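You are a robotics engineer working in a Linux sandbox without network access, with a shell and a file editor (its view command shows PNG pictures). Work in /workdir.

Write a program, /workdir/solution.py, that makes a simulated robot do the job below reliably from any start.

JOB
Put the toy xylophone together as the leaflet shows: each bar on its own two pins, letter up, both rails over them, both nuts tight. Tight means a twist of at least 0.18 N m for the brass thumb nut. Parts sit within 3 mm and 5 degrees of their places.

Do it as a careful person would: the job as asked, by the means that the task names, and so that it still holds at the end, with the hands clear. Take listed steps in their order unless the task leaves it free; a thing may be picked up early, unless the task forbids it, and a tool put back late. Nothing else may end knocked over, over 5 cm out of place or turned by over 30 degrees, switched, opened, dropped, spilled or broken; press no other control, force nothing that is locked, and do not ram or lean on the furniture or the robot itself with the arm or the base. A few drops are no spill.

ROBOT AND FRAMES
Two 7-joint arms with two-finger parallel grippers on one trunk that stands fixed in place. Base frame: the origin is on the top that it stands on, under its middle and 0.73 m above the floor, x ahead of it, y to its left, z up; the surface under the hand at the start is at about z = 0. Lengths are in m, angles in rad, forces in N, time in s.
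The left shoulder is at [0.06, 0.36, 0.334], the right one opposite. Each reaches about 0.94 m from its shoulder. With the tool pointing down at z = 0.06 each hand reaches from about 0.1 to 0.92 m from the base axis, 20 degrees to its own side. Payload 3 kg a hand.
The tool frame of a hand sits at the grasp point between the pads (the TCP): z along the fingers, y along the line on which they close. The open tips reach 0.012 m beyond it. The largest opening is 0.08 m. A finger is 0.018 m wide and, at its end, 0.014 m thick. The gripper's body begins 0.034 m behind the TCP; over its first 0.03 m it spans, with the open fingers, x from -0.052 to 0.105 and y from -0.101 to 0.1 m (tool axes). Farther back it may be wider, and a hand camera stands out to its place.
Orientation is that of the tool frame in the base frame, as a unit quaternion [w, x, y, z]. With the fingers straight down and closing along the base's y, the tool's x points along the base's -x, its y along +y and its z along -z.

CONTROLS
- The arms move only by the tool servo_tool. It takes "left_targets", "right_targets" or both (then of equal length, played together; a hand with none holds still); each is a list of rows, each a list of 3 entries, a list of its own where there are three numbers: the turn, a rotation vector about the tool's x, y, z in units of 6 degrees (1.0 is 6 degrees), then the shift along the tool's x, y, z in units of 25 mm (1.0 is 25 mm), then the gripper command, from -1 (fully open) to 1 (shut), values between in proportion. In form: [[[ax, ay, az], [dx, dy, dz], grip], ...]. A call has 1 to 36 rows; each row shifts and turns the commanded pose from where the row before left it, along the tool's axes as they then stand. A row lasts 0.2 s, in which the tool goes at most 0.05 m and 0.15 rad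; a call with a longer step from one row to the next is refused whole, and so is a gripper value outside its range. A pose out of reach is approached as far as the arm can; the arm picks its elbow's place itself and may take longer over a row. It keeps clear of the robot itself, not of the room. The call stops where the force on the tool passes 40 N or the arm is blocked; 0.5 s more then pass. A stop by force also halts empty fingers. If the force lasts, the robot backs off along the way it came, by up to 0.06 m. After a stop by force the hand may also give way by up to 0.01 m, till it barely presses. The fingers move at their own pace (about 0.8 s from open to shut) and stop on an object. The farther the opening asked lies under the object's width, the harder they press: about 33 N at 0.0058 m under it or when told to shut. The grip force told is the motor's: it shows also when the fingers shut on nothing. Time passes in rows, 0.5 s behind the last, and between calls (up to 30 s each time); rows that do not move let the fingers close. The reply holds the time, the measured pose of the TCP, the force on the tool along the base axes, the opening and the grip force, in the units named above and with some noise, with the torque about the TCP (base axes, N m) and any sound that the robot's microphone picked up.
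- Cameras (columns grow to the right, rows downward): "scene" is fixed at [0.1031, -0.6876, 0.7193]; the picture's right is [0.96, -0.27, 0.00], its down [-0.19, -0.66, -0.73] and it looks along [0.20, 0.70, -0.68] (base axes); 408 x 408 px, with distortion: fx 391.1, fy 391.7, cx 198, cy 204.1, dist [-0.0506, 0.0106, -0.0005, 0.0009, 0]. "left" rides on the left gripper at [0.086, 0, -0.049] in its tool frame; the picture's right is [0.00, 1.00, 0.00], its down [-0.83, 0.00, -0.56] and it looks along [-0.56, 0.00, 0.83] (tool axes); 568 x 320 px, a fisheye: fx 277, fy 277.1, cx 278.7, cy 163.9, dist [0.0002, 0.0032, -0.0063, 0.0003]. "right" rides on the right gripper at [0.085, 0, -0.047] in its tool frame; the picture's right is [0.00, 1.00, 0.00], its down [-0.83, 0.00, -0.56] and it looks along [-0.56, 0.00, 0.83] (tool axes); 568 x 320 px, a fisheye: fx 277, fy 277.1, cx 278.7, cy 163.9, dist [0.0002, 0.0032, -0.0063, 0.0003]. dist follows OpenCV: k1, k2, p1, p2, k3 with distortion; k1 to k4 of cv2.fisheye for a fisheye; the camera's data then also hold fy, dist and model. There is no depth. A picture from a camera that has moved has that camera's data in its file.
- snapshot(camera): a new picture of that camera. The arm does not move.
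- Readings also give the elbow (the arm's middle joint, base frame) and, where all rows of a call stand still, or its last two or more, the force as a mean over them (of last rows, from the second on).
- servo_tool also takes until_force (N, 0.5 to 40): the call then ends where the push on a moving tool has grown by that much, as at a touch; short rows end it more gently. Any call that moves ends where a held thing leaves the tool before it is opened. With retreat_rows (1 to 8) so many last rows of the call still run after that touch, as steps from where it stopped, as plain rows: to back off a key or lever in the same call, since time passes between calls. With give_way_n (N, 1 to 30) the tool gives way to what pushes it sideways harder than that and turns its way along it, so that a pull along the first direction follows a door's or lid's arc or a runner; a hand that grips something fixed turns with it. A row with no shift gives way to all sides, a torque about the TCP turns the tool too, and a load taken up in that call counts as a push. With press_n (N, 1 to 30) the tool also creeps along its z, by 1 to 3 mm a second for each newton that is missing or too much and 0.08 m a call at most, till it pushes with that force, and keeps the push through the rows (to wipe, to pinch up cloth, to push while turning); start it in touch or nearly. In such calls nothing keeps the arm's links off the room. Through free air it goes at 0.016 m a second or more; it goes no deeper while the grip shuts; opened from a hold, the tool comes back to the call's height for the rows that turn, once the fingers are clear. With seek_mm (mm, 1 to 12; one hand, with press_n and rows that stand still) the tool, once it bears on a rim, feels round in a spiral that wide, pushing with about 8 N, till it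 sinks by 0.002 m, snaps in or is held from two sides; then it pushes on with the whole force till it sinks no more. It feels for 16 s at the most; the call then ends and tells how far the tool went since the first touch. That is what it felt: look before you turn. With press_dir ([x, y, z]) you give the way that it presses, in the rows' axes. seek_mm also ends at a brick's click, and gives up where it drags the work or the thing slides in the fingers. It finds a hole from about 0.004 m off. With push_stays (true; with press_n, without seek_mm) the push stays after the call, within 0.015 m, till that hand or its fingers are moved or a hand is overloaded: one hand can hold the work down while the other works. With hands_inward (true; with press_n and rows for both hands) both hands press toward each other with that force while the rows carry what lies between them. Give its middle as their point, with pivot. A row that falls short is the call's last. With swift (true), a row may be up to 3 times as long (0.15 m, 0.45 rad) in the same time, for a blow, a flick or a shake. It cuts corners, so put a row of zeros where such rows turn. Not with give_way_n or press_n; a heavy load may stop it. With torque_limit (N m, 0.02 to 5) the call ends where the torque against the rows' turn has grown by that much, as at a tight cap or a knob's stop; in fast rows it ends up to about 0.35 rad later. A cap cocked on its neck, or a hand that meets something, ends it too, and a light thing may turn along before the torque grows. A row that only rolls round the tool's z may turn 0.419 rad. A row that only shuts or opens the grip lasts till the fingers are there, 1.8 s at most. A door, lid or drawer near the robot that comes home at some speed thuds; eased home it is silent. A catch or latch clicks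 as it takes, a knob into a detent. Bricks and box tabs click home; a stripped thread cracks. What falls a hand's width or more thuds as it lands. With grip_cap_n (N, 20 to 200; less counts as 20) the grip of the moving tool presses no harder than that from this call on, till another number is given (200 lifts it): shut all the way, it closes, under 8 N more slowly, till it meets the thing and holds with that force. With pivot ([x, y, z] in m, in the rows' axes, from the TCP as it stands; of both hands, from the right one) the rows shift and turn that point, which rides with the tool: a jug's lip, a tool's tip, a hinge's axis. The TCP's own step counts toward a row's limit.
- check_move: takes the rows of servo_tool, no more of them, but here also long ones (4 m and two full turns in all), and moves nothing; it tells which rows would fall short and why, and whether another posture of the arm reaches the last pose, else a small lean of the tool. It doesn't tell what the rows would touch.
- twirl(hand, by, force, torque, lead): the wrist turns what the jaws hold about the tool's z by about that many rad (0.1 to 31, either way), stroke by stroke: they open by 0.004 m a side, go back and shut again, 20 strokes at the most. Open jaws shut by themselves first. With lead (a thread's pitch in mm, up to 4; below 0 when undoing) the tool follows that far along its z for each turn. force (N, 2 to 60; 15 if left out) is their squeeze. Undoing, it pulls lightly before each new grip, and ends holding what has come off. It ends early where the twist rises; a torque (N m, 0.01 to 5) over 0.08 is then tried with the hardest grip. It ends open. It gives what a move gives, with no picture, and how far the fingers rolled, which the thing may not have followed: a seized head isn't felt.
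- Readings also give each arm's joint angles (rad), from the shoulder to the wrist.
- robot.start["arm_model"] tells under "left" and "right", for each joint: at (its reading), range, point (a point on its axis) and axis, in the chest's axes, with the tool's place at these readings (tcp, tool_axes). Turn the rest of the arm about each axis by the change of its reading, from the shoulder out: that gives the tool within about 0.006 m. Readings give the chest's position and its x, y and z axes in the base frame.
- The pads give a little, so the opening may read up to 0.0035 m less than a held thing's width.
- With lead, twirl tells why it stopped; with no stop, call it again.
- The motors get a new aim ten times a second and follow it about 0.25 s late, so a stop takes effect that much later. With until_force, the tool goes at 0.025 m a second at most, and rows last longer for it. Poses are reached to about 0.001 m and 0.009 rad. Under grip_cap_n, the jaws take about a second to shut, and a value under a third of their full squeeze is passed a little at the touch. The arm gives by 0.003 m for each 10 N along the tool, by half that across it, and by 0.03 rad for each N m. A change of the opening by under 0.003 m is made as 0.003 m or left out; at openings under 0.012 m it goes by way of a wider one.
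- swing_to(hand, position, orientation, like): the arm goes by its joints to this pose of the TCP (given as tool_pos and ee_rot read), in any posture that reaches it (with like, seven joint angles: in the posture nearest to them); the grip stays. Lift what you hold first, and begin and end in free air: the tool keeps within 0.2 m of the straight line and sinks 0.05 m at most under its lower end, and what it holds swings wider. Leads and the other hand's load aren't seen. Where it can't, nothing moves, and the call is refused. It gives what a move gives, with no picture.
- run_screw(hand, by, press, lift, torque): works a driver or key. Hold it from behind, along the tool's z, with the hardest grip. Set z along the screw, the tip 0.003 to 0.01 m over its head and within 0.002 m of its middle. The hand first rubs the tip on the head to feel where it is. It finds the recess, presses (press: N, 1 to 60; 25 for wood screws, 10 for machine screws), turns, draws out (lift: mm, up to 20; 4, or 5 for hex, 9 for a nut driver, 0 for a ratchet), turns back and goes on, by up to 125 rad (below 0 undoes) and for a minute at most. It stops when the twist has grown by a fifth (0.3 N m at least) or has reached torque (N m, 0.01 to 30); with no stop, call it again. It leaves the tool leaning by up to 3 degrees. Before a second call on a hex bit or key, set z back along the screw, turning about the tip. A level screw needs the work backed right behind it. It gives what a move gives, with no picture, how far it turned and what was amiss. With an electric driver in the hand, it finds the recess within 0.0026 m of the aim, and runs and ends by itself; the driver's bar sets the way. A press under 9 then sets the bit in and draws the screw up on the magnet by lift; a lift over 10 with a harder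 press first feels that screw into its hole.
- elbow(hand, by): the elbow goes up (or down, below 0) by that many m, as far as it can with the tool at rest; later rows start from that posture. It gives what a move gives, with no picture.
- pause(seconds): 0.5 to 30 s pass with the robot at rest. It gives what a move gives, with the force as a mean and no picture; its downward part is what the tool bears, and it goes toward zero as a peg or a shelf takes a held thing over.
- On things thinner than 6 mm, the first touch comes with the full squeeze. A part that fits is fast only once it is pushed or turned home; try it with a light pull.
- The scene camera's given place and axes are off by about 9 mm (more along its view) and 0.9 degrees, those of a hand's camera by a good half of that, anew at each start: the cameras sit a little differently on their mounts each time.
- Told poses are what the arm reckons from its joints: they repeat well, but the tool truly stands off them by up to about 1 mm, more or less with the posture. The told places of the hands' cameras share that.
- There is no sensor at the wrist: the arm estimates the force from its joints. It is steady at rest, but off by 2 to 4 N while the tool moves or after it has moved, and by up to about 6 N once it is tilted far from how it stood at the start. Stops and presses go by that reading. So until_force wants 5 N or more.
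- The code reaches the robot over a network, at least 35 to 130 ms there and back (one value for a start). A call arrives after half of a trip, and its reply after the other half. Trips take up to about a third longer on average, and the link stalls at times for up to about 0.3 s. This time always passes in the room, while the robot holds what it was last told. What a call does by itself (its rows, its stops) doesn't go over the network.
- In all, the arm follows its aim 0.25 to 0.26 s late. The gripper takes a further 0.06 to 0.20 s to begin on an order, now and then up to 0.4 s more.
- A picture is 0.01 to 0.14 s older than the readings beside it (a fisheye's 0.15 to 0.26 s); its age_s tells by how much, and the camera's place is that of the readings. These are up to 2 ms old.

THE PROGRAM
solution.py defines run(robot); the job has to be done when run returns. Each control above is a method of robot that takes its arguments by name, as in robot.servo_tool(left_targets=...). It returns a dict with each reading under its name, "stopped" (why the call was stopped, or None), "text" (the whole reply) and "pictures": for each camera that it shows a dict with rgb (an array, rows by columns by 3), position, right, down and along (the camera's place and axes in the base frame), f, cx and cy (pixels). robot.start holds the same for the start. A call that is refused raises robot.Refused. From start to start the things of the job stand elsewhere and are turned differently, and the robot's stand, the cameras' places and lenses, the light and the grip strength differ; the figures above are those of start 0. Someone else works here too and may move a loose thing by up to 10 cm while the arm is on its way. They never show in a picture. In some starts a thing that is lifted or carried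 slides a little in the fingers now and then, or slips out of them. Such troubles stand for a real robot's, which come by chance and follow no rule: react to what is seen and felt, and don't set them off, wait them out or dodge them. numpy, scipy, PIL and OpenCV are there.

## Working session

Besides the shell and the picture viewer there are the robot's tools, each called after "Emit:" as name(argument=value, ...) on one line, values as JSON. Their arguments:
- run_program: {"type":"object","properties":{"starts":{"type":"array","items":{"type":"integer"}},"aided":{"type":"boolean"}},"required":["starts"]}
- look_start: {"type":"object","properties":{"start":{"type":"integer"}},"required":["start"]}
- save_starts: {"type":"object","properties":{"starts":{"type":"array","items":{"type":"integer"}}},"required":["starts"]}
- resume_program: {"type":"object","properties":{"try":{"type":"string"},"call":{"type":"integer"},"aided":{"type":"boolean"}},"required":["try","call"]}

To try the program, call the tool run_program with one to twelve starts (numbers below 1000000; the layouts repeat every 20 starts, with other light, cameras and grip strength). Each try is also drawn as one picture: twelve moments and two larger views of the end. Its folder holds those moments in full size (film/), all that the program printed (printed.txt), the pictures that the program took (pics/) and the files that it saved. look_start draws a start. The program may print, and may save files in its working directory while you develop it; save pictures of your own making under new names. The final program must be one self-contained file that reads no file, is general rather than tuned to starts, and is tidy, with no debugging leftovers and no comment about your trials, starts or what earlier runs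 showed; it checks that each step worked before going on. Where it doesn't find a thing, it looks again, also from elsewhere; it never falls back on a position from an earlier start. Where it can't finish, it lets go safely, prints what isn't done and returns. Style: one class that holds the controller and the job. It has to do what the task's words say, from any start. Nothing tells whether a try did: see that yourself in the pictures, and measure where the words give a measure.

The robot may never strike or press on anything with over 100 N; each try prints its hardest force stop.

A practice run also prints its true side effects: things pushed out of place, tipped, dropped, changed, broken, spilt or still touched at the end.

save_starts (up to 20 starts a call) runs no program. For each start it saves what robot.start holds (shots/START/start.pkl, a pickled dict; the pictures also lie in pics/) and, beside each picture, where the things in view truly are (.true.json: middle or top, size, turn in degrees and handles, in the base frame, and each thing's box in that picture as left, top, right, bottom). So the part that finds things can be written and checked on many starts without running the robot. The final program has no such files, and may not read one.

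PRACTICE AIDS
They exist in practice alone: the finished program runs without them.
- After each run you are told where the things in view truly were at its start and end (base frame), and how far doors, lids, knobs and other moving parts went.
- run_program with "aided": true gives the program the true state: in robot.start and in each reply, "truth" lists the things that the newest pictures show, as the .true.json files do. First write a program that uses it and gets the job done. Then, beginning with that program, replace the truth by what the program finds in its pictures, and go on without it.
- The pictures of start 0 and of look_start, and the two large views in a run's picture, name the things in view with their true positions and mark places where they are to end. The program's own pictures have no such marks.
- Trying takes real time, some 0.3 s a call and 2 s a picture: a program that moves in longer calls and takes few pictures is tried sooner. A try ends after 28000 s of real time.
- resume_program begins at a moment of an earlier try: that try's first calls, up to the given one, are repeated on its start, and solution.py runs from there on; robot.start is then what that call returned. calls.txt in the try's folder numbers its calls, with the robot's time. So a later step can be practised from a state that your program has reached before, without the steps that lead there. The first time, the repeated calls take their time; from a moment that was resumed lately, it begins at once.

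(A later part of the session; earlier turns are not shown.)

```bash
cd /workdir/dev; cat src/b_job.py
```

```text
class Unfinished(Exception):
    """The job can't be carried on."""


class Xylophone:
    """The controller of both arms and the job that they do."""

    def __init__(self, robot):
        self.robot, self.now = robot, dict(robot.start)
        self.chance, self.refused = np.random.default_rng(0), []
        chest = pose(self.now["chest position"])
        chest[:3, :3] = np.transpose(self.now["chest axes"])
        self.arms = {hand: make_arm(self.now["arm_model"][hand], chest) for hand in SIDES}
        self.jaws = {hand: -1.0 for hand in SIDES}
        self.load = {hand: None for hand in SIDES}
        self.mount = {hand: np.eye(4) for hand in SIDES}
        self.camera_in_tool = {hand: inverse(self.tool(hand)) @ self.told_camera(self.now["pictures"][hand])
                               for hand in SIDES}
        self.frame, self.leaflet = make_frame(), make_leaflet()
        self.bars = [make_bar(*bar) for bar in BARS]
        self.rails, self.nuts = ([make(side) for side in (-1, 1)] for make in (make_rail, make_nut))
        self.parts = self.bars + self.rails + self.nuts

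    # ------------------------------------------------------------ moving

    def tool(self, hand):
        w, *vector = self.now[hand + "_ee_rot"]
        return pose(self.now[hand + "_tool_pos"], Rotation.from_quat([*vector, w]).as_rotvec())

    def posture(self, hand):
        return np.array(self.now[hand + "_joint angles"], float)

    def call(self, control, **arguments):
        """Runs a control and keeps its readings; True if nothing stopped it."""
        reply = getattr(self.robot, control)(**arguments)
        self.now.update(reply)
        return not reply["stopped"]

    def slide(self, hand, goal, step=0.02, **feel):
        """Moves the tool straight to the goal; True if it got there."""
        start = self.tool(hand)
        way = inverse(start) @ goal
        shift, turn = way[:3, 3], turn_of(way)
        count = int(max(np.linalg.norm(shift) / step, np.linalg.norm(turn) / 0.1)) + 1
        rows = [[list(turn / count / (6 * DEG)),
                 list(shift @ pose(turn=turn * k / count)[:3, :3] / count / 0.025), self.jaws[hand]]
                for k in range(count)]
        for first in range(0, count, 36):
            if not self.call("servo_tool", **{hand + "_targets": rows[first:first + 36]}, **feel):
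                return False
        miss = inverse(goal) @ self.tool(hand)
        return np.linalg.norm(miss[:3, 3]) < 4 * MM and angle_of(miss) < 2 * DEG

    def roll(self, hand, angle, step, **feel):
        """Rolls the tool about its own z, clockwise for a thing below it."""
        count = int(np.ceil(abs(angle) / step - 1e-6))
        rows = [[[0, 0, angle / count / (6 * DEG)], [0, 0, 0], self.jaws[hand]]] * count
        return self.call("servo_tool", **{hand + "_targets": rows}, **feel)

    def room_to_roll(self, hand):
        arm = self.arms[hand]
        return abs(arm.limits[int(arm.axes[6] @ arm.tool[:3, 2] > 0), 6] - self.posture(hand)[6])

    def set_jaws(self, hand, opening, squeeze=200):
        self.jaws[hand] = float(np.clip(1 - opening / 0.04, -1, 1))
        self.call("servo_tool", **{hand + "_targets": [[[0, 0, 0], [0, 0, 0], self.jaws[hand]]]}, grip_cap_n=squeeze)

    def rise(self, hand):
        """Lifts the tool, and with it the lowest end of its load, clear of the toy."""
        tool, part = self.tool(hand), self.load[hand]
        lacking = HOVER - tool[2, 3]
        if part:
            lacking = max(lacking, CLEAR + 0.01 - lowest_point(placed(part.solids[:1], tool @ part.in_hand)))
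        if lacking > 5 * MM:
            self.slide(hand, raised(tool, lacking), step=0.012)

    def gaps(self, hand, postures, floor):
        """Each posture's gaps to the room, its gaps to the robot itself, and its kinematics."""
        arm, other, part = self.arms[hand], self.other(hand), self.load[hand]
        load = NO_LOAD
        if part:
            along = np.linspace(-1, 1, 9)[:, None] * part.solids[0].half[0] * X
            load = np.c_[carry(part.in_hand, along), np.full(9, 0.013)]
        chain = forward(arm, postures)
        middles, radii = balls(*chain, load)
        rest, rest_radii = balls(*forward(self.arms[other], self.posture(other)[None]))
        room = [(middles[..., 2] - radii).min(1) - floor, ball_gaps(middles, radii, rest, rest_radii) - 0.06,
                *self.side_gaps(middles, radii)]
        far = middles[:, FOREARM], radii[FOREARM]
        column = arm.points[0] - np.linspace(0.05, 0.3, 6)[:, None] * Z
        mast = np.linspace(0.02, 0.4, 9)[:, None] * Z
        bulge = 0.045 * np.maximum(0, -np.sin(postures[:, 4]))      # the forearm's, toward the shoulder
        own = [ball_gaps(*far, column[None], 0.085), ball_gaps(*far, mast[None], 0.01),
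               ball_gaps(*far, middles[:, SHOULDER], radii[SHOULDER]) - bulge]
        return np.array(room), np.array(own), chain

    def side_gaps(self, middles, radii):
        """The gaps to the leaflet, to the window sill behind it and to what stands beside the mat."""
        edge, half = (pose([0.45, 0, 0]), 0.3) if self.leaflet.pose is None else (self.leaflet.pose, 0.225)
        x, y, z = np.moveaxis(carry(inverse(edge), middles), -1, 0)
        blocks = ([z * np.sin(LEAN) - x * np.cos(LEAN), np.abs(y) - half, z - 0.265],
                  [0.16 - x, z - 0.3], [0.58 - np.abs(y), z - 0.125])
        return [corner_gaps(beyond, radii) for beyond in blocks]

    def risk(self, hand, postures, floor=CLEAR):
        """A cost that grows toward the room, the robot, the joints' ends and refused postures; and the hits."""
        room, own, chain = self.gaps(hand, postures, floor)
        limits = self.arms[hand].limits
        cost = (2 * np.logaddexp(0, (BERTHS - room) / (0.006 + BERTHS / 4)).sum(0)
                + 1.4 * np.logaddexp(0, -own / 0.012).sum(0)
                + 2 * np.exp(-np.minimum(postures - limits[0], limits[1] - postures) / 0.12).sum(1))
        for refused in self.refused:
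            cost += np.exp(-(distance(postures - refused) / 0.4) ** 2)
        return cost, (room[:-1].min(0) < 0) | (own.min(0) < 0), chain

    @staticmethod
    def other(hand):
        return "right" if hand == "left" else "left"

    def choices(self, hand, goals, depth, dislike):
        """Postures for the goals, best first, from which the tool can also go down by depth."""
        arm, found = self.arms[hand], []
        for index in np.argsort(dislike):
            if found and dislike[index] > max(found[0].cost - 1, min(dislike)):
                break
            seeds = self.chance.uniform(*arm.limits, (600, 7))
            seeds[:100] = self.posture(hand) + self.chance.normal(0, 0.4, (100, 7)) * [1, 1, 1, 1, 1, 1, 5]
            high, good = solve(arm, goals[index], seeds)
            low, reached = solve(arm, raised(goals[index], -depth), high)
            cost = (0.4 if self.load[hand] else 0.15) * distance(high - self.posture(hand))
            cost += dislike[index] + 0.3 * distance(low - high)
            for postures, floor in ((high, CLEAR), (low, -1)):
                risk, hits, chain = self.risk(hand, postures, floor)
                cost += risk + 0.02 / (np.linalg.svd(jacobian(*chain), compute_uv=False)[:, -1] + 0.01)
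                good &= reached & ~hits
            found += [Record(cost=c, posture=q, index=index) for c, q in zip(cost[good], high[good])]
            found.sort(key=lambda choice: choice.cost)
        return found

    def route(self, hand, end, shake):
        """Postures that lead clear of everything to the end, with a load kept low and level; or None."""
        start, limits, loaded = self.posture(hand), self.arms[hand].limits, bool(self.load[hand])
        legs = int(distance(end - start) / (0.45 if loaded else 0.9) + shake) + 1
        each = 8 if loaded else 6
        shares = np.arange(each * legs + 1) / each
        blend = np.clip(1 - np.abs(shares[:, None] - np.arange(legs + 1)), 0, 1)

        def with_ends(flat):
            return np.vstack([start, flat.reshape(-1, 7), end])

        def cost_and_slope(flat):
            stops = with_ends(flat)
            probes = (blend @ stops)[:, None] + np.vstack([np.zeros(7), 1e-5 * np.eye(7)])
            cost, _, (tools, _, _) = self.risk(hand, probes.reshape(-1, 7))
            if loaded:
                cost += 8 * (1 + tools[:, 2, 2]) + ((tools[:, 2, 3] - HOVER) / 0.04) ** 2
            cost, steps = cost.reshape(-1, 8) / each, np.diff(stops, axis=0)
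            slope = blend.T @ (cost[:, 1:] - cost[:, :1]) / 1e-5
            pull = 2 * steps * JOINT_WEIGHTS ** 2
            return cost[:, 0].sum() + np.sum(pull * steps), (slope[1:-1] - 2 * np.diff(pull, axis=0)).ravel()

        flat = (np.linspace(start, end, legs + 1)[1:-1] + self.chance.normal(0, 0.3 * shake, 7)).ravel()
        if legs > 1:
            flat = minimize(cost_and_slope, flat, jac=True, method="L-BFGS-B", options={"maxiter": 80},
                            bounds=np.tile(limits.T + [0.08, -0.08], (legs - 1, 1))).x
        room = self.gaps(hand, blend @ with_ends(flat), CLEAR)[0]
        clear = np.all(room.min(1) > np.c_[room[:, [0, -1]], BERTHS / 2].min(1) - 2 * MM)
        return with_ends(flat)[1:] if clear else None

    def swing(self, hand, posture, splits=2):
        """Goes by the joints to the posture, in shorter swings if a long one is refused."""
        tool = forward(self.arms[hand], posture[None])[0][0]
        x, y, z, w = Rotation.from_matrix(tool[:3, :3]).as_quat()
        try:
            return self.call("swing_to", hand=hand, position=list(tool[:3, 3]), orientation=[w, x, y, z],
                             like=list(posture))
        except self.robot.Refused:
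            self.refused.append(posture)
            halves = (self.posture(hand) + posture) / 2, posture
            return splits > 0 and all(self.swing(hand, half, splits - 1) for half in halves)

    def go(self, hand, posture, tries):
        stops = self.route(hand, posture, min(tries, 2))
        return stops is not None and all(self.swing(hand, stop) for stop in stops)

    def travel(self, hand, goals, depth=0.0, dislike=None):
        """Takes the tool through free air to the best of the goals; gives its index, or None."""
        self.rise(hand)
        self.refused = []
        for tries in range(7):
            if self.load[hand] and not self.holds(hand):
                self.let_go(hand)
                break
            choices = self.choices(hand, goals, depth, dislike or [0] * len(goals))[:3 * tries + 1]
            if not choices:
                break
            if self.go(hand, choices[-1].posture, tries):
                return choices[-1].index
        return None

    def park(self, hand):
        """Takes an arm out of the other one's way; False if it found no way there."""
        self.rise(hand)
        self.refused = []
        return distance(self.posture(hand) - REST) < 0.3 or any(self.go(hand, REST, tries) for tries in range(7))

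    def holds(self, hand):
        part = self.load[hand]
        return bool(part) and 5 * MM < self.now[hand + "_opening"] < part.width + 3 * MM

    # ------------------------------------------------------------ seeing

    @staticmethod
    def told_camera(lens):
        axes = np.stack([lens["right"], lens["down"], lens["along"]], 1)
        return pose(lens["position"], turn_of(axes))

    def snap(self, hand, aim=None):
        self.call("pause", seconds=0.5)
        lens = self.robot.snapshot(camera=hand)["pictures"][hand]
        return Record(hand=hand, lens=lens, told=self.told_camera(lens), tool=self.tool(hand), aim=aim,
                      fingers=placed(finger_solids(self.now[hand + "_opening"]), self.tool(hand)))

    def camera(self, view):
        return view.told @ self.mount[view.hand]

    def project(self, view, points):
        return pixels(view.lens, carry(inverse(self.camera(view)), points))

    def viewpoint(self, hand, spot, yaw, height, lean=20 * DEG):
        """The tool's pose from which its camera, this high above the spot, looks at it."""
        tool = pose(turn=Z * yaw) @ pose(turn=Y * lean) @ DOWNWARD
        camera = tool @ self.camera_in_tool[hand]
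        sight = camera[:3, 2] - 0.08 * camera[:3, 1]
        tool[:3, 3] = spot + sight * height / sight[2] - camera[:3, 3]
        return tool

    def look(self, hand, spot, height, yaws=(0, 90, 180, -90), lean=20 * DEG):
        """A view of the spot from above, or None if the hand can't get there."""
        ways = list(product(yaws, (0, -15, 15, 30), (0, 0.06)))
        goals = [self.viewpoint(hand, spot, yaw * DEG, height + up, lean + more * DEG) for yaw, more, up in ways]
        index = self.travel(hand, goals, dislike=[abs(more) / 15 + up / 0.04 for _, more, up in ways])
        return None if index is None else self.snap(hand, spot)

    def others(self, subject):
        """The solids of all that is known to stand or lie on the table, but for the subject's."""
        lying = [other for other in (self.frame, *self.parts) if other.pose is not None and not other.done
                 and not any(other is this for this in (subject, *self.load.values()))]
        solids = [MAST_FOOT] + [s for other in lying for s in placed(other.solids, other.pose) if s.kind != "mouth"]
        return solids + ([] if self.leaflet.pose is None else placed([self.leaflet.sheet], self.leaflet.pose))

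    def surroundings(self, subject, view):
        """The solids that may hide the subject in the view or stand behind it."""
        solids, part = view.fingers + self.others(subject), self.load[view.hand]
        if part and part is not subject:
            solids += placed([s for s in part.solids if s.kind != "mouth"], view.tool @ part.in_hand)
        return solids

    def edges(self, subject, view, reach):
        """Points of the subject's outline that the view should show, and the edges found near them."""
        shapes = placed(subject.solids[:1] if shows_no_holes(subject) else subject.solids, subject.pose)
        eye = self.camera(view)[:3, 3]
        pieces = [outline(shape, eye) for shape in shapes]
        owner = np.repeat(np.arange(len(shapes)), [len(piece[0]) for piece in pieces])
        points, tangents, normals = (np.vstack(column) for column in zip(*pieces))
        spots = self.project(view, points)
        keep = in_picture(view.lens, spots)
        if keep.sum() < 5:
            return None
        owner, points, tangents, normals, spots = (a[keep] for a in (owner, points, tangents, normals, spots))
        solids, own = shapes + self.surroundings(subject, view), (owner, np.arange(len(owner)))
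        stuffs, seen = np.array([s.stuff for s in solids]), True
        for shift in (-0.7 * MM, 0.7 * MM):
            entries = ray_entries(eye, points + shift * normals, solids)
            entries[own] = np.inf
            seen &= entries.min(0) > 0.995
        behind = np.where(np.isfinite(entries.min(0)), stuffs[entries.argmin(0)],
                          "mat" if subject is self.frame else "")
        seen &= behind != stuffs[owner]
        across = unit(self.project(view, points + 1e-4 * tangents) - spots)[:, ::-1] * [1, -1]
        across *= np.sign(np.sum(across * (self.project(view, points + 1e-4 * normals) - spots), 1))[:, None]
        pairs = list(zip(stuffs[owner], behind))
        table = {pair: contrast(*pair) for pair in set(pairs)}
        offsets, strength = find_edges(view.lens, spots, across, np.array([table[p] for p in pairs]), reach)
        rates = np.stack([np.sum((self.project(view, points + 1e-5 * axis) - spots) * across, 1)
                          for axis in np.eye(3)], 1) / 1e-5
        trust = np.array([s.trust for s in shapes])[owner]
        return Record(points=points[seen], rates=rates[seen], offsets=offsets[seen], spots=spots[seen],
                      strength=strength[seen], trust=trust[seen])

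    def fit(self, subject, views, slack, reaches, calibrate=False):
        """Moves the subject, and the camera on its mount if asked, till its outline lies on the edges.

        slack is how far it may be off: mm along and degrees about its axes. Gives the share of the
        outline that has an edge on it in the end: of the edges that fix its x or its y, whichever is less.
        """
        give = np.r_[np.array(slack) * np.repeat([MM, DEG], 3),
                     np.array([4, 4, 8, 8, 8, 8]) * (1e-3 if calibrate else 1e-9)]
        moved, hand = np.zeros(12), views[0].hand
        for reach in reaches:
            found = [(view, self.edges(subject, view, reach)) for view in views]
            found = [(view, edges) for view, edges in found if edges]
            if sum(len(edges.points) for _, edges in found) < 15:
                return 0.0
            rates = np.vstack([np.hstack([self.twist_rates(subject.pose, edges),
                                          -self.twist_rates(self.camera(view), edges)])
                               for view, edges in found]) * give
            offsets, strength, trust = (np.concatenate([getattr(edges, name) for _, edges in found])
                                        for name in ("offsets", "strength", "trust"))
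            step = np.zeros(12)
            for width in (1.0, 0.5, 0.25):
                weights = strength * trust / (1 + ((offsets - rates @ step) / (width * reach)) ** 2) / reach ** 2
                step = np.linalg.solve(rates.T @ (weights[:, None] * rates) + np.eye(12),
                                       rates.T @ (weights * offsets) - moved)
            moved += step
            subject.pose = subject.pose @ pose(*np.split((step * give)[:6], 2))
            if calibrate:
                self.mount[hand] = self.mount[hand] @ pose(*np.split((step * give)[6:], 2))
        matched = (strength > 0) / (1 + ((offsets - rates @ step) / 2.5) ** 2)
        telling = trust[:, None] * unit(rates[:, :2] / give[:2])[:, give[:2] >= MM] ** 4
        return float(np.min(matched @ telling / (telling.sum(0) + 1)))

    @staticmethod
    def twist_rates(body, edges):
        """How the edges' offsets change as a body shifts along and turns about its own axes."""
        rates = edges.rates @ body[:3, :3]
        return np.hstack([rates, np.cross(carry(inverse(body), edges.points), rates)])

    def shows(self, subject, view, points):
        """How much the view looks like the subject at each point, from -0.4 up; 0 where it can't tell."""
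        spots, eye = self.project(view, points), self.camera(view)[:3, 3]
        seen = in_picture(view.lens, spots)
        for shape in self.surroundings(subject, view):
            if shape.kind != "rod" and (shape.stuff in subject.looks or shape.pose[2, 3] > CLEAR):
                seen[seen] = np.isinf(ray_entries(eye, points[seen], grown([shape], 2 * MM))[0])
        columns, rows = np.moveaxis(np.round(spots).astype(int) * seen[..., None], -1, 0)
        return (likeness(view.lens["rgb"].astype(float), subject.looks)[rows, columns] - 0.4) * seen

    def map_of(self, subject, view):
        """Points all over the table at the subject's height, and how much they look like it."""
        points = grid(np.arange(0.0, 0.68, GRAIN), np.arange(-0.62, 0.66, GRAIN), subject.height)[:, :, 0]
        steep = unit(self.camera(view)[:3, 3] - points)[..., 2] > 0.42
        return points, (self.shows(subject, view, points) * steep).astype(np.float32)

    def search(self, subject, view, within=0.26):
        """Level poses near the view's aim where it shows the subject's colours and shape, best first."""
        points, shown = self.map_of(subject, view)
        first, last = {"frame": (0, 360), "leaflet": (-24, 25), "nut": (0, 1)}.get(subject.kind, (0, 180))
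        yaws = np.arange(first, last, 3) * DEG
        scores = np.array([cv2.filter2D(shown, -1, footprint(subject.solids, yaw),
                                        borderType=cv2.BORDER_CONSTANT) for yaw in yaws])
        best, found = scores.max(0) * (np.linalg.norm(points - view.aim, axis=-1) < within), []
        drop = subject.height if subject is self.frame else subject.solids[0].half[2]
        while len(found) < 8 and best.max() > 0.15:
            at = np.unravel_index(best.argmax(), best.shape)
            yaw = yaws[scores[:, at[0], at[1]].argmax()]
            found.append(Record(score=best[at], pose=pose(points[at] - Z * drop, Z * yaw)))
            best[np.linalg.norm(points - points[at], axis=-1) < 0.014] = 0
        return found

    def hulls(self, part, views):
        """The largest lumps of points near the part's last place that all the views show in its colours."""
        reach = np.arange(-1, 1, 0.02) * (part.solids[0].half[0] + 0.035)
        points = grid(part.pose[0, 3] + reach, part.pose[1, 3] + reach, np.arange(0, CLEAR, 2 * MM))
        inside, votes = np.ones(points.shape[:3], bool), np.zeros(points.shape[:3])
        for view in views:
            shown = self.shows(part, view, points[inside])
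            votes[inside] += shown > 0
            inside[inside] = shown >= 0
        inside &= votes >= 2
        lumps, _ = ndimage.label(ndimage.binary_dilation(inside, iterations=1 if part.kind == "nut" else 3))
        sizes = np.bincount(lumps[inside], minlength=1)
        return [points[inside & (lumps == label)] for label in np.argsort(-sizes)[:3] if sizes[label] >= 50]

    def read_letter(self, bar, views):
        """Turns the bar's pose the way that its letter stands; with none to be seen, that is underneath."""
        face, sign = grid(*[np.arange(10, -10, -0.25) * MM] * 2, 4.5 * MM)[:, :, 0], glyph(bar.letter)
        ways = [bar.pose @ over @ turn for over in (AS_IT_IS, DOWNWARD) for turn in (AS_IT_IS, HALF_TURN)]
        best, bar.pose = 0.55, max(ways, key=tilt_of)
        for way, view in product(ways, views):
            if unit(carry(inverse(way), self.camera(view)[:3, 3]))[2] > 0.3:
                paleness = np.log(colours_at(view.lens, self.project(view, carry(way, face))).min(-1) + 8)
                score = cv2.matchTemplate(paleness, sign, cv2.TM_CCOEFF_NORMED).max()
                if score > best:
                    best, bar.pose = score, way
```

```bash
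cd /workdir/dev; cat src/c_job.py
```

```text
    # ------------------------------------------------------------ finding

    def spot(self, subject, view):
        """Searches the view for the subject and takes its rough pose from there; gives the support."""
        best = Record(support=0.0, merit=0.0, pose=subject.pose)
        for guess in self.search(subject, view):
            subject.pose = guess.pose
            if subject.kind == "nut":
                support = 2 * guess.score
            else:
                support = self.fit(subject, [view], (8, 8, 10, 1, 1, 3), (8, 6, 4, 3, 2))
            if support + 0.5 * guess.score > best.merit:
                best = Record(support=support, merit=support + 0.5 * guess.score, pose=subject.pose)
            if support > 0.75:
                break
        subject.pose = best.pose
        return best.support

    def hand_for(self, place):
        """The hand that is to go there, with the other one out of its way."""
        busy = [hand for hand in SIDES if self.load[hand]]
        hand = busy[0] if busy else "left" if place[1] > 0 else "right"
        self.park(self.other(hand))
        return hand

    def measure(self, part):
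        """Finds from three sides how a part lies, in whatever attitude; False if it isn't about there."""
        spot, views = np.array([*part.pose[:2, 3], 0.025]), []
        hand, height = self.hand_for(spot), 0.14 + 0.7 * part.solids[0].half[0]
        for yaw in (90, 0, -90, 180):
            view = len(views) < 3 and self.look(hand, spot, height, (yaw - 25, yaw + 25), lean=0)
            views += [view] if view else []
        best, enough = Record(support=0.0, pose=part.pose), 0.65 if part.kind == "nut" else 0.5
        for cloud in self.hulls(part, views):
            for guess in [best.pose, *attitudes(part, cloud)]:
                part.pose = guess
                support = self.fit(part, views, (6, 6, 6, 20, 20, 3), (12, 9, 7, 5, 4, 3, 2))
                if support > best.support:
                    best = Record(support=support, pose=part.pose)
            if best.support > 0.75:
                break
        part.pose = best.pose
        if part.kind == "bar":
            self.read_letter(part, views)
        if part.kind == "rail":
            part.pose = min(part.pose, part.pose @ DOWNWARD, key=tilt_of)
        return best.support > enough

    def locate(self, subject):
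        """Looks for the subject where it was last seen and then all over the table."""
        spots = [np.array([x, y, 0.02]) for x, y in LOOKOUTS]
        if subject.pose is not None:
            last = np.array([*subject.pose[:2, 3], 0.02])
            spots = [last] + sorted(spots, key=lambda spot: np.linalg.norm(spot - last))
        for yaws, spot in product(((0, 180), (90, -90)), spots):
            view = self.look(self.hand_for(spot), spot, 0.32, yaws)
            support = self.spot(subject, view) if view else 0
            if support > 0.55 if subject is self.frame else support > 0.2 and self.measure(subject):
                return
        raise Unfinished(f"the {subject.name} is nowhere to be seen")

    def refind(self, part):
        if not self.measure(part):
            self.locate(part)

    def calibrate(self, hand):
        """Finds how the hand's camera sits on its mount, from views of the frame from all round."""
        self.park(self.other(hand))
        for _ in range(3):
            views, frame = [], level(self.frame.pose, 0)
            for yaw, along, lean in ((0, 0.05, 25), (90, -0.05, 8), (180, 0.05, 8), (-90, -0.05, 25)):
                spot = carry(frame, np.array([along, 0, 0.03]))
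                views.append(self.look(hand, spot, 0.19, (yaw - 15, yaw + 15), lean * DEG))
            views, self.frame.pose, self.mount[hand] = [view for view in views if view], frame, np.eye(4)
            if len(views) > 2 and self.fit(self.frame, views, (8, 8, 0.1, 0.03, 0.03, 3),
                                           (18, 15, 12, 10, 7, 5, 4, 3, 3), calibrate=True) > 0.6:
                return
            self.mount[hand] = np.eye(4)
            self.locate(self.frame)
        raise Unfinished(f"the {hand} camera's pictures don't agree with the frame")

    def survey(self, parts):
        """Looks over both sides of the table for the parts; those of one name go one to a side."""
        for side in (1, -1):
            spot = np.array([0.35, side * 0.3, 0.02])
            view, names = self.look(self.hand_for(spot), spot, 0.36, (0, 180)), set()
            for part in parts:
                if view and part.pose is None and part.name not in names:
                    if self.spot(part, view) > (0.6 if part.kind == "nut" else 0.75):
                        names.add(part.name)
                    else:
                        part.pose = None

    def find_leaflet(self):
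        spot = np.array([0.44, 0.02, 0.0])
        view = self.look(self.hand_for(spot), spot, 0.33, (0,))
        guesses = self.search(self.leaflet, view) if view else []
        self.leaflet.pose = next((guess.pose for guess in guesses if guess.pose[0, 3] > 0.4), None)

    def follow_frame(self, view):
        """Measures the frame in the view; False if it isn't about where it was."""
        before = self.frame.pose = level(self.frame.pose, 0)
        if self.fit(self.frame, [view], (3, 3, 1, 0.3, 0.3, 1), (12, 8, 5, 3, 3)) > 0.5:
            return True
        self.frame.pose = before
        return False

    def follow(self, part, view, slack=(5, 5, 3, 2, 2, 3)):
        """Measures a part in the view; False if it isn't about where it was."""
        before, slack = part.pose, (0.1, *slack[1:]) if shows_no_holes(part) else slack
        if self.fit(part, [view], slack, (16, 12, 8, 5, 3, 3)) > 0.5:
            return True
        part.pose = before
        return False

    def follow_load(self, hand, view):
        """Measures how the hand holds its load, which may have slid or tipped between the fingers."""
        part = self.load[hand]
        for tries, tipped in enumerate((0, 0, 10, -10, 20, -20, 30, -30, 45, -45)):
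            part.pose = view.tool @ pose(turn=Y * tipped * DEG) @ part.in_hand
            if self.follow(part, view, (0.1 if tries and part.kind != "nut" else 5, 1.5, 2, 1, 4, 1)):
                part.in_hand = inverse(view.tool) @ part.pose
                return True
        return False

    # ------------------------------------------------------------ taking and setting down

    def obstruction(self, tool, opening, part):
        """How many points of the hand would meet the table or the toy on the way down to this pose."""
        count, solids = 0, self.others(part)
        for points, margin, floor in zip(hand_points(opening), (0, 4 * MM), (1 * MM, 12 * MM)):
            points = carry(tool, points)
            entries = ray_entries(tool[:3, 3] + 20 * Z, points, grown(solids, margin))
            count += np.sum((entries.min(0) < 1) | (points[:, 2] < floor))
        return count

    def grips(self, part):
        """Ways to take the part as it lies, best first: the tool's pose in its axes and its width there."""
        ways = nut_grips(part) if part.kind == "nut" else side_grips(part)
        grips = [Record(pose=grip @ turn, width=width, dislike=dislike)
                 for grip, width, dislike in ways for turn in (AS_IT_IS, HALF_TURN)]
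        release = raised(self.frame.pose @ part.seat, part.drop)
        for grip in grips:
            blocked = self.obstruction(part.pose @ grip.pose, grip.width + 14 * MM, part)
            grip.dislike += 0.4 * blocked + min(blocked, 4)
            if part.kind == "bar" and tilt_of(DOWNWARD @ grip.pose) < 1 * DEG:
                grip.dislike += 0.3 * self.obstruction(release @ grip.pose, grip.width + 7 * MM, part)
            grip.dislike += self.chance.uniform(0, part.setbacks)
        return sorted(grips, key=lambda grip: grip.dislike)

    def reach_for(self, part):
        """Brings a hand over the part, the nearer one if it can; gives the hand and its grip."""
        near, grips = self.hand_for(part.pose[:3, 3]), self.grips(part)
        depth = HOVER - (part.pose @ grips[0].pose)[2, 3]
        goals = [raised(part.pose @ grip.pose, depth) for grip in grips]
        for hand in (near, self.other(near)):
            self.park(self.other(hand))
            index = self.travel(hand, goals, depth, [grip.dislike for grip in grips])
            if index is not None:
                return hand, grips[index]
        raise Unfinished(f"the {part.name} is out of reach")

    def straddle(self, hand, part, grip):
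        """Lowers the open fingers round the part, watching it; False if it has moved or they can't get there."""
        self.set_jaws(hand, grip.width + 14 * MM)
        for gap in (0.035, 0.0):
            view = self.snap(hand)
            if not self.follow(part, view):
                return False
            if tilt_of(part.pose) < (8 if part.kind == "nut" else 4) * DEG:
                part.pose = pose(part.pose[:3, 3], Z * yaw_of(part.pose))
            goal = part.pose @ grip.pose @ pose(-gap * Z)
            self.slide(hand, goal, **({"step": 0.012} if gap else GENTLY))
            if np.linalg.norm(self.tool(hand)[:3, 3] - goal[:3, 3]) > (5 if part.kind == "rail" else 3) * MM:
                return False
        if part.kind == "bar" and abs(part.pose[2, 2]) > 0.7:
            self.read_letter(part, [view])
        return True

    def pick(self, part):
        """Takes a part from above by its sides; gives the hand that holds it, or None."""
        hand, grip = self.reach_for(part)
        if self.straddle(hand, part, grip):
            if part.home is None:
                part.home = level(part.pose, lowest_point(placed(part.solids[:2], part.pose)))
            self.load[hand], part.in_hand, part.width = part, inverse(grip.pose), grip.width
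            self.set_jaws(hand, 0)
        if self.holds(hand):
            self.rise(hand)
        if self.holds(hand):
            self.follow_load(hand, self.snap(hand))
            return hand
        self.let_go(hand)
        return None

    def let_go(self, hand):
        part, self.load[hand] = self.load[hand], None
        if part:
            part.pose = self.tool(hand) @ part.in_hand
            self.set_jaws(hand, part.width + 7 * MM)
        self.rise(hand)

    def clearings(self, hand, part):
        """Level poses on the barest patches of the mat with room for the part and the hand, best first."""
        room = [solid("box", "mat", [0, 0, 0], [2 * part.solids[0].half[0] / MM + 30, 70, 0])]
        spot = np.array([0.33, SIDES[hand] * 0.06, 0.0])
        view, found = self.look(hand, spot, 0.3, (0, 180)), []
        points, shown = self.map_of(thing("mat", "mat", room, {"mat"}, 0), view or self.snap(hand))
        for yaw in np.arange(0, 180, 30) * DEG:
            bare = cv2.filter2D(shown, -1, footprint(room, yaw).clip(0), borderType=cv2.BORDER_CONSTANT)
            bare = ndimage.gaussian_filter(bare, 6) + bare - 0.5 * np.linalg.norm(points - spot, axis=-1)
            for _ in range(3):
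                at = np.unravel_index(bare.argmax(), bare.shape)
                found.append(Record(score=bare[at], pose=pose(points[at], Z * yaw)))
                bare[np.linalg.norm(points - points[at], axis=-1) < 0.05] = -1
        for place in found:
            grips = [raised(place.pose @ turn, 4.5 * MM) @ top_grip(part) for turn in (AS_IT_IS, HALF_TURN)]
            place.score -= min(self.obstruction(grip, 0.04, part) for grip in grips) > 0
        return [place.pose for place in sorted(found, key=lambda place: -place.score)]

    def lower(self, hand, places):
        """Lowers the load onto one of the places, as near to upright as it can be; False if none is reached."""
        part, ways = self.load[hand], []
        lean = unit(np.cross(part.in_hand[:3, 2], -Z)) * np.arccos(np.clip(-part.in_hand[2, 2], -1, 1))
        angle = np.linalg.norm(lean)
        for (rank, place), turn, share in product(enumerate(places), (AS_IT_IS, HALF_TURN),
                                                  np.linspace(1, 0, int(angle / (3 * DEG)) + 1)):
            lying = turn @ DOWNWARD @ pose(turn=share * lean) @ pose(turn=turn_of(part.in_hand))
            goal = raised(place @ lying, -lowest_point(placed(part.solids[:2], lying))) @ inverse(part.in_hand)
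            blocked = self.obstruction(raised(goal, 2.5 * MM), part.width + 8 * MM, part)
            ways.append(Record(goal=goal, dislike=0.15 * rank + 3 * (1 - share) * angle + blocked))
        ways = sorted(ways, key=lambda way: way.dislike)[:16]
        depth = max(HOVER - ways[0].goal[2, 3], CLEAR + 0.01)
        index = self.travel(hand, [raised(way.goal, depth) for way in ways], depth, [way.dislike for way in ways])
        if index is None or not self.holds(hand):
            return False
        if self.slide(hand, raised(ways[index].goal, 0.015), step=0.012):
            self.slide(hand, raised(ways[index].goal, -1 * MM), step=0.002, until_force=6)
        lying = self.tool(hand) @ part.in_hand
        if part.kind != "nut" and abs(lying[2, 1]) > 0.7:       # on its edge: a finger tips it onto its back
            self.set_jaws(hand, part.width + 7 * MM)
            over = 8 * MM * Z - 16 * MM * unit(lying[:3, 2] * [1, 1, 0])
            self.slide(hand, pose(over) @ self.tool(hand), step=0.002, until_force=8)
        return True

    def set_down(self, hand):
        """Puts a bar or rail back where it came from, or else the load on a bare patch of the mat."""
        part, down = self.load[hand], False
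        for homeward in (True, False, False, True):
            if self.holds(hand) and not down and not (homeward and part.kind == "nut"):
                places = [part.home] if homeward else self.clearings(hand, part)
                down = self.holds(hand) and self.lower(hand, places)
        if self.holds(hand) and not down:
            self.slide(hand, raised(self.tool(hand), TIP - self.tool(hand)[2, 3]), **GENTLY)
        self.let_go(hand)

    def turn_over(self, giver):
        """Passes the upside-down load to the other hand, which takes it by its top; gives the holder."""
        part, taker = self.load[giver], self.other(giver)
        offer = pose([0.34, 0, 0.2], X * SIDES[giver] * np.pi / 2) @ pose(turn=Z * SIDES[giver] * np.pi / 2)
        if self.travel(giver, [offer]) is None or not self.follow_load(giver, self.snap(giver)):
            return giver
        if part.kind == "nut":
            quarter = yaw_of(inverse(part.in_hand)) + np.pi / 2
            grips = [pose(turn=Z * quarter) @ top_grip(part)]
        else:
            held_at = inverse(part.in_hand)[0, 3]
            grips = [top_grip(part, held_at - np.copysign(0.026, held_at))]
        goals = [part.pose @ grips[0] @ turn for turn in (AS_IT_IS, HALF_TURN)]
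        self.set_jaws(taker, part.width + 14 * MM)
        back = pose(-0.14 * Z)
        index = self.travel(taker, [goal @ back for goal in goals])
        if index is None or not self.holds(giver):
            return giver
        goal = goals[index]
        if self.slide(taker, goal @ pose(-0.03 * Z)) and self.slide(taker, goal, **GENTLY):
            self.set_jaws(taker, 0)
            if -5 * MM < self.now[taker + "_opening"] - part.width < 3 * MM:
                self.load[giver], self.load[taker], part.in_hand = None, part, inverse(goal) @ part.pose
                giver, taker = taker, giver
        self.set_jaws(taker, part.width + 14 * MM)
        self.slide(taker, self.tool(taker) @ back)
        self.park(taker)
        return giver
```

```bash
cd /workdir/dev; cat src/d_job.py
```

```text
    # ------------------------------------------------------------ putting together

    @staticmethod
    def held_squarely(part, within=12 * DEG):
        """Whether the part can go on its pins as it is held."""
        return tilt_of(DOWNWARD @ part.in_hand) < within and abs(part.in_hand[0, 3]) < 0.06

    def line_up(self, hand, part):
        """Brings the load just over its pins; gives the tool's pose that would seat it, or None."""
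        turns = {"bar": (0,), "rail": (0, 180), "nut": range(0, 360, 60)}[part.kind]
        seats = [part.seat @ pose(turn=Z * turn * DEG) for turn in turns]
        goals = [level(self.frame.pose, 0) @ seat @ inverse(part.in_hand) for seat in seats]
        depth = HOVER - goals[0][2, 3]
        index = self.travel(hand, [raised(goal, depth) for goal in goals], depth)
        if index is None:
            return None
        for gap in (15 * MM, 6 * MM, 2.5 * MM):
            view = self.snap(hand)
            if not self.holds(hand):
                return None
            if self.follow_load(hand, view) and not self.held_squarely(part):
                return None
            if not self.follow_frame(view):
                self.locate(self.frame)
                return None
            goal = self.frame.pose @ seats[index] @ inverse(part.in_hand)
            if not self.slide(hand, raised(goal, part.entry + gap), **GENTLY):
                return None
        return goal

    def thread_on(self, hand, part, seated):
        """Lowers the load over its pins, and feels for a nut's stud; True if it has gone on."""
        self.slide(hand, raised(seated, part.drop), step=0.002, until_force=7)
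        low_enough = seated[2, 3] + part.drop + 3 * MM
        if part.kind == "nut" and self.tool(hand)[2, 3] > low_enough and self.holds(hand):
            self.call("servo_tool", **{hand + "_targets": [[[0, 0, 0], [0, 0, 0], 1.0]] * 5}, press_n=6, seek_mm=2)
        return self.tool(hand)[2, 3] < low_enough

    def place(self, hand, part):
        """Leaves the load on its pins; False if it is lost on the way or has to be set down instead."""
        for _ in range(4):
            seated = self.line_up(hand, part)
            gone_on = seated is not None and self.thread_on(hand, part, seated)
            if gone_on or not self.holds(hand):
                self.let_go(hand)
                return gone_on
            if not self.held_squarely(part):
                break
        self.set_down(hand)
        return False

    def is_seated(self, part, above=0.0):
        """Whether the part was last seen in its place on the frame, or up to so much above it."""
        off = inverse(self.frame.pose @ part.seat) @ part.pose
        askew = tilt_of(off) / 2 if part.kind == "nut" else min(angle_of(off), angle_of(off @ HALF_TURN))
        return np.abs(off[:3, 3] - Z * np.clip(off[2, 3], 0, above)).max() < 2.5 * MM and askew < 4 * DEG

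    def check_seat(self, part, view):
        """Finds where a part is that should be on its pins in this view."""
        if not self.follow_frame(view):
            self.locate(self.frame)
        last, part.pose = part.pose, self.frame.pose @ part.seat
        if not (self.follow(part, view) and self.is_seated(part, part.drop * part.loose)):
            part.pose = last
            self.refind(part)

    def stroke(self, hand, nut, angle, **feel):
        """Grips a nut on its stud afresh and turns it; False if the fingers don't find it there.

        The hand bears down on it, so that the frame can't turn along. The squeeze is so light that
        the fingers slip round a tight nut and spare its thread.
        """
        self.set_jaws(hand, nut.width + 12 * MM)
        lacking = angle + 0.6 - self.room_to_roll(hand)
        if lacking > 0:
            self.roll(hand, -lacking, 0.4)
        grip = pose((self.frame.pose @ nut.seat)[:3, 3], Z * (yaw_of(self.tool(hand)) + np.pi)) @ top_grip(nut)
        if not self.slide(hand, grip, **GENTLY):
            return False
        self.set_jaws(hand, 0, squeeze=20)
        if abs(self.now[hand + "_opening"] - nut.width) > 2 * MM:
            return False
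        self.slide(hand, raised(self.tool(hand), -2.5 * MM))
        before = self.tool(hand)
        self.roll(hand, angle, min(0.2, angle / 10), **feel)
        nut.turned += (yaw_of(before) - yaw_of(self.tool(hand)) + 0.5) % (2 * np.pi) - 0.5
        return True

    def tighten(self, nut):
        """Screws a nut down its whole thread and on, till two strokes running end on their twist."""
        seat, firm = level(self.frame.pose, 0) @ nut.seat, 0
        hand, depth = self.hand_for(seat[:3, 3]), HOVER - (seat @ top_grip(nut))[2, 3]
        goals = [raised(seat @ pose(turn=Z * turn * DEG) @ top_grip(nut), depth) for turn in (0, 90, 180, 270)]
        if self.travel(hand, goals, depth) is None:
            raise Unfinished(f"the {nut.name} is out of reach on its stud")
        for _ in range(24 * self.follow_frame(self.snap(hand))):
            free = THREAD - nut.turned
            feel = {"torque_limit": TIGHT} if free < -0.8 else {}
            if firm == 2 or not self.stroke(hand, nut, np.clip(free - 0.4, 0.7, 4.2), **feel):
                break
            firm = firm + 1 if "torque" in (self.now["stopped"] or "") else 0
        nut.loose, nut.pose = firm < 2, self.frame.pose @ nut.seat
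        self.set_jaws(hand, nut.width + 12 * MM)
        self.rise(hand)
        self.check_seat(nut, self.snap(hand))

    def mark(self, part, done):
        """Parts that are done count as pieces of the frame."""
        part.done, bare = done, make_frame()
        if done:
            part.on_frame = level(inverse(self.frame.pose) @ part.pose, part.seat[2, 3])
        self.frame.solids, self.frame.looks = bare.solids, bare.looks
        for piece in (piece for piece in self.parts if piece.done):
            self.frame.solids += placed([s for s in piece.solids if s.kind != "mouth"], piece.on_frame, trust=0.25)
            self.frame.looks |= piece.looks

    def put_on(self, part):
        """Brings a part to its place, however it lies, and makes it fast if it is a nut."""
        if part.pose is None:
            self.locate(part)
        elif part.loose:
            self.refind(part)
        for _ in range(14):
            if self.is_seated(part) and not part.loose:
                self.mark(part, True)
                return
            if part.kind == "nut" and self.is_seated(part, part.drop):
                self.tighten(part)
                continue
            hand, part.loose, part.turned = self.pick(part), part.kind == "nut", 0.0
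            if hand is None:
                part.setbacks += 1
            elif not self.held_squarely(part, (4 if part.kind == "nut" else 12) * DEG):
                self.set_down(self.turn_over(hand) if part.in_hand[2, 2] > 0.96 else hand)
            elif self.place(hand, part):
                self.check_seat(part, self.snap(hand))
                continue
            self.refind(part)
            if part.kind == "rail":
                self.inspect(self.bars)
        raise Unfinished(f"the {part.name} can't be brought to its place")

    def inspect(self, parts):
        """Looks the frame over and puts back any of these parts that has left its place."""
        view = None
        for part in parts:
            middle = carry(self.frame.pose, 0.04 * Z)
            view = view or self.look(self.hand_for(middle), middle, 0.17, np.arange(90, 360, 180)
                                     + yaw_of(self.frame.pose) / DEG)
            if view is None:
                raise Unfinished("the frame is out of the hands' sight")
            self.mark(part, False)
            part.pose = self.frame.pose @ part.on_frame
            self.check_seat(part, view)
            view = view if self.is_seated(part) else None
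            self.put_on(part)

    def assemble(self):
        self.locate(self.frame)
        for hand in SIDES:
            self.calibrate(hand)
        self.find_leaflet()
        for parts in (self.bars, self.rails, self.nuts):
            self.survey(parts)
            for part in parts:
                self.put_on(part)
            self.inspect(parts)

    def clear_hands(self):
        for hand in SIDES:
            self.set_down(hand)
        for hand in SIDES:
            self.set_jaws(hand, 0.04)
            self.park(hand)
```

```bash
cd /workdir/dev; cat src/e_run.py; cat mk.sh; cat m6.py; cat m10.py; cat ed.py
```

```text
def run(robot):
    job = Xylophone(robot)
    try:
        job.assemble()
        print("The xylophone is put together.")
    except (Unfinished, robot.Refused) as trouble:
        print(f"Stopped: {trouble}. Not done: {', '.join(part.name for part in job.parts if not part.done)}.")
    job.clear_hands()
#!/bin/bash
# usage: mk.sh main_file   (dev build)
cd /workdir/dev; cat src/[a-d]_*.py wrap.py $1 > ../solution.py; python3 -m py_compile ../solution.py
def main(job):
    try: job.assemble()
    except (Unfinished, job.robot.Refused) as e: print('STOPPED',e); log('UNFINISHED',e)
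    job.clear_hands()
DROPS={'bar':1,'rail':2,'nut':2}
def main(job):
    rng=np.random.default_rng(int(abs(job.now['left_tool_pos'][0]*1e4+job.now['right_tool_pos'][1]*1e5))+SEED); count={}; go=job.go; line_up=job.line_up; armed=[False]
    def line_up2(hand,part):
        armed[0]=count.get(id(part),0)<DROPS[part.kind]
        try: return line_up(hand,part)
        finally: armed[0]=False
    def go2(hand,posture,tries):
        part=job.load[hand]
        if not(armed[0] and part): return go(hand,posture,tries)
        stops=job.route(hand,posture,min(tries,2))
        if stops is None: return False
        P=np.vstack([job.posture(hand),stops]); u=rng.uniform(0.05,0.95)*len(stops); k=int(u)
        if not all(job.swing(hand,q) for q in [*stops[:k],P[k]+(P[k+1]-P[k])*(u-k)]): return False
        armed[0]=False; count[id(part)]=count.get(id(part),0)+1
        T=forward(job.arms[hand],P[k:k+2])[0]; t=job.tool(hand); d=unit((T[1,:3,3]-T[0,:3,3])*[1,1,0])@t[:3,:3]*rng.uniform(0.3,1.2)
        roll=rng.uniform(-1,1,3)*[1.2 if part.kind=='bar' else 0.6,0.4,0.3]*rng.choice([0.3,1])/1.1
        op=1-(part.width+0.006)/0.04
        job.call('servo_tool',**{hand+'_targets':[[list(roll),list(d*0.5),1.0],[list(roll),list(d),op],[list(roll),list(d*0.6),op],[[0,0,0],[0,0,0],op]]})
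        job.set_jaws(hand,0); log('   DROPPED',part.name,job.tool(hand)[:3,3]*1000); return False
    job.go=go2; job.line_up=line_up2
    try: job.assemble()
    except (Unfinished, job.robot.Refused) as e: print('STOPPED',e); log('UNFINISHED',e)
    job.clear_hands()
SEED=1
A,B,C,D,E=['/workdir/dev/src/'+n for n in ('a_head.py','b_job.py','c_job.py','d_job.py','e_run.py')]
def sub(f,a,b):
    s=open(f).read(); assert s.count(a)==1,(f,a,s.count(a)); open(f,'w').write(s.replace(a,b))
def method(f,name,text):
    """replace a whole method"""
    import re
    s=open(f).read(); a=s.index(f'    def {name}('); m=re.search(r'\n\n(    (def |@|# ---)|\n|$)',s[a:]); b=a+m.start()+1 if m else len(s)
    open(f,'w').write(s[:a]+text.lstrip('\n')+s[b:])
```

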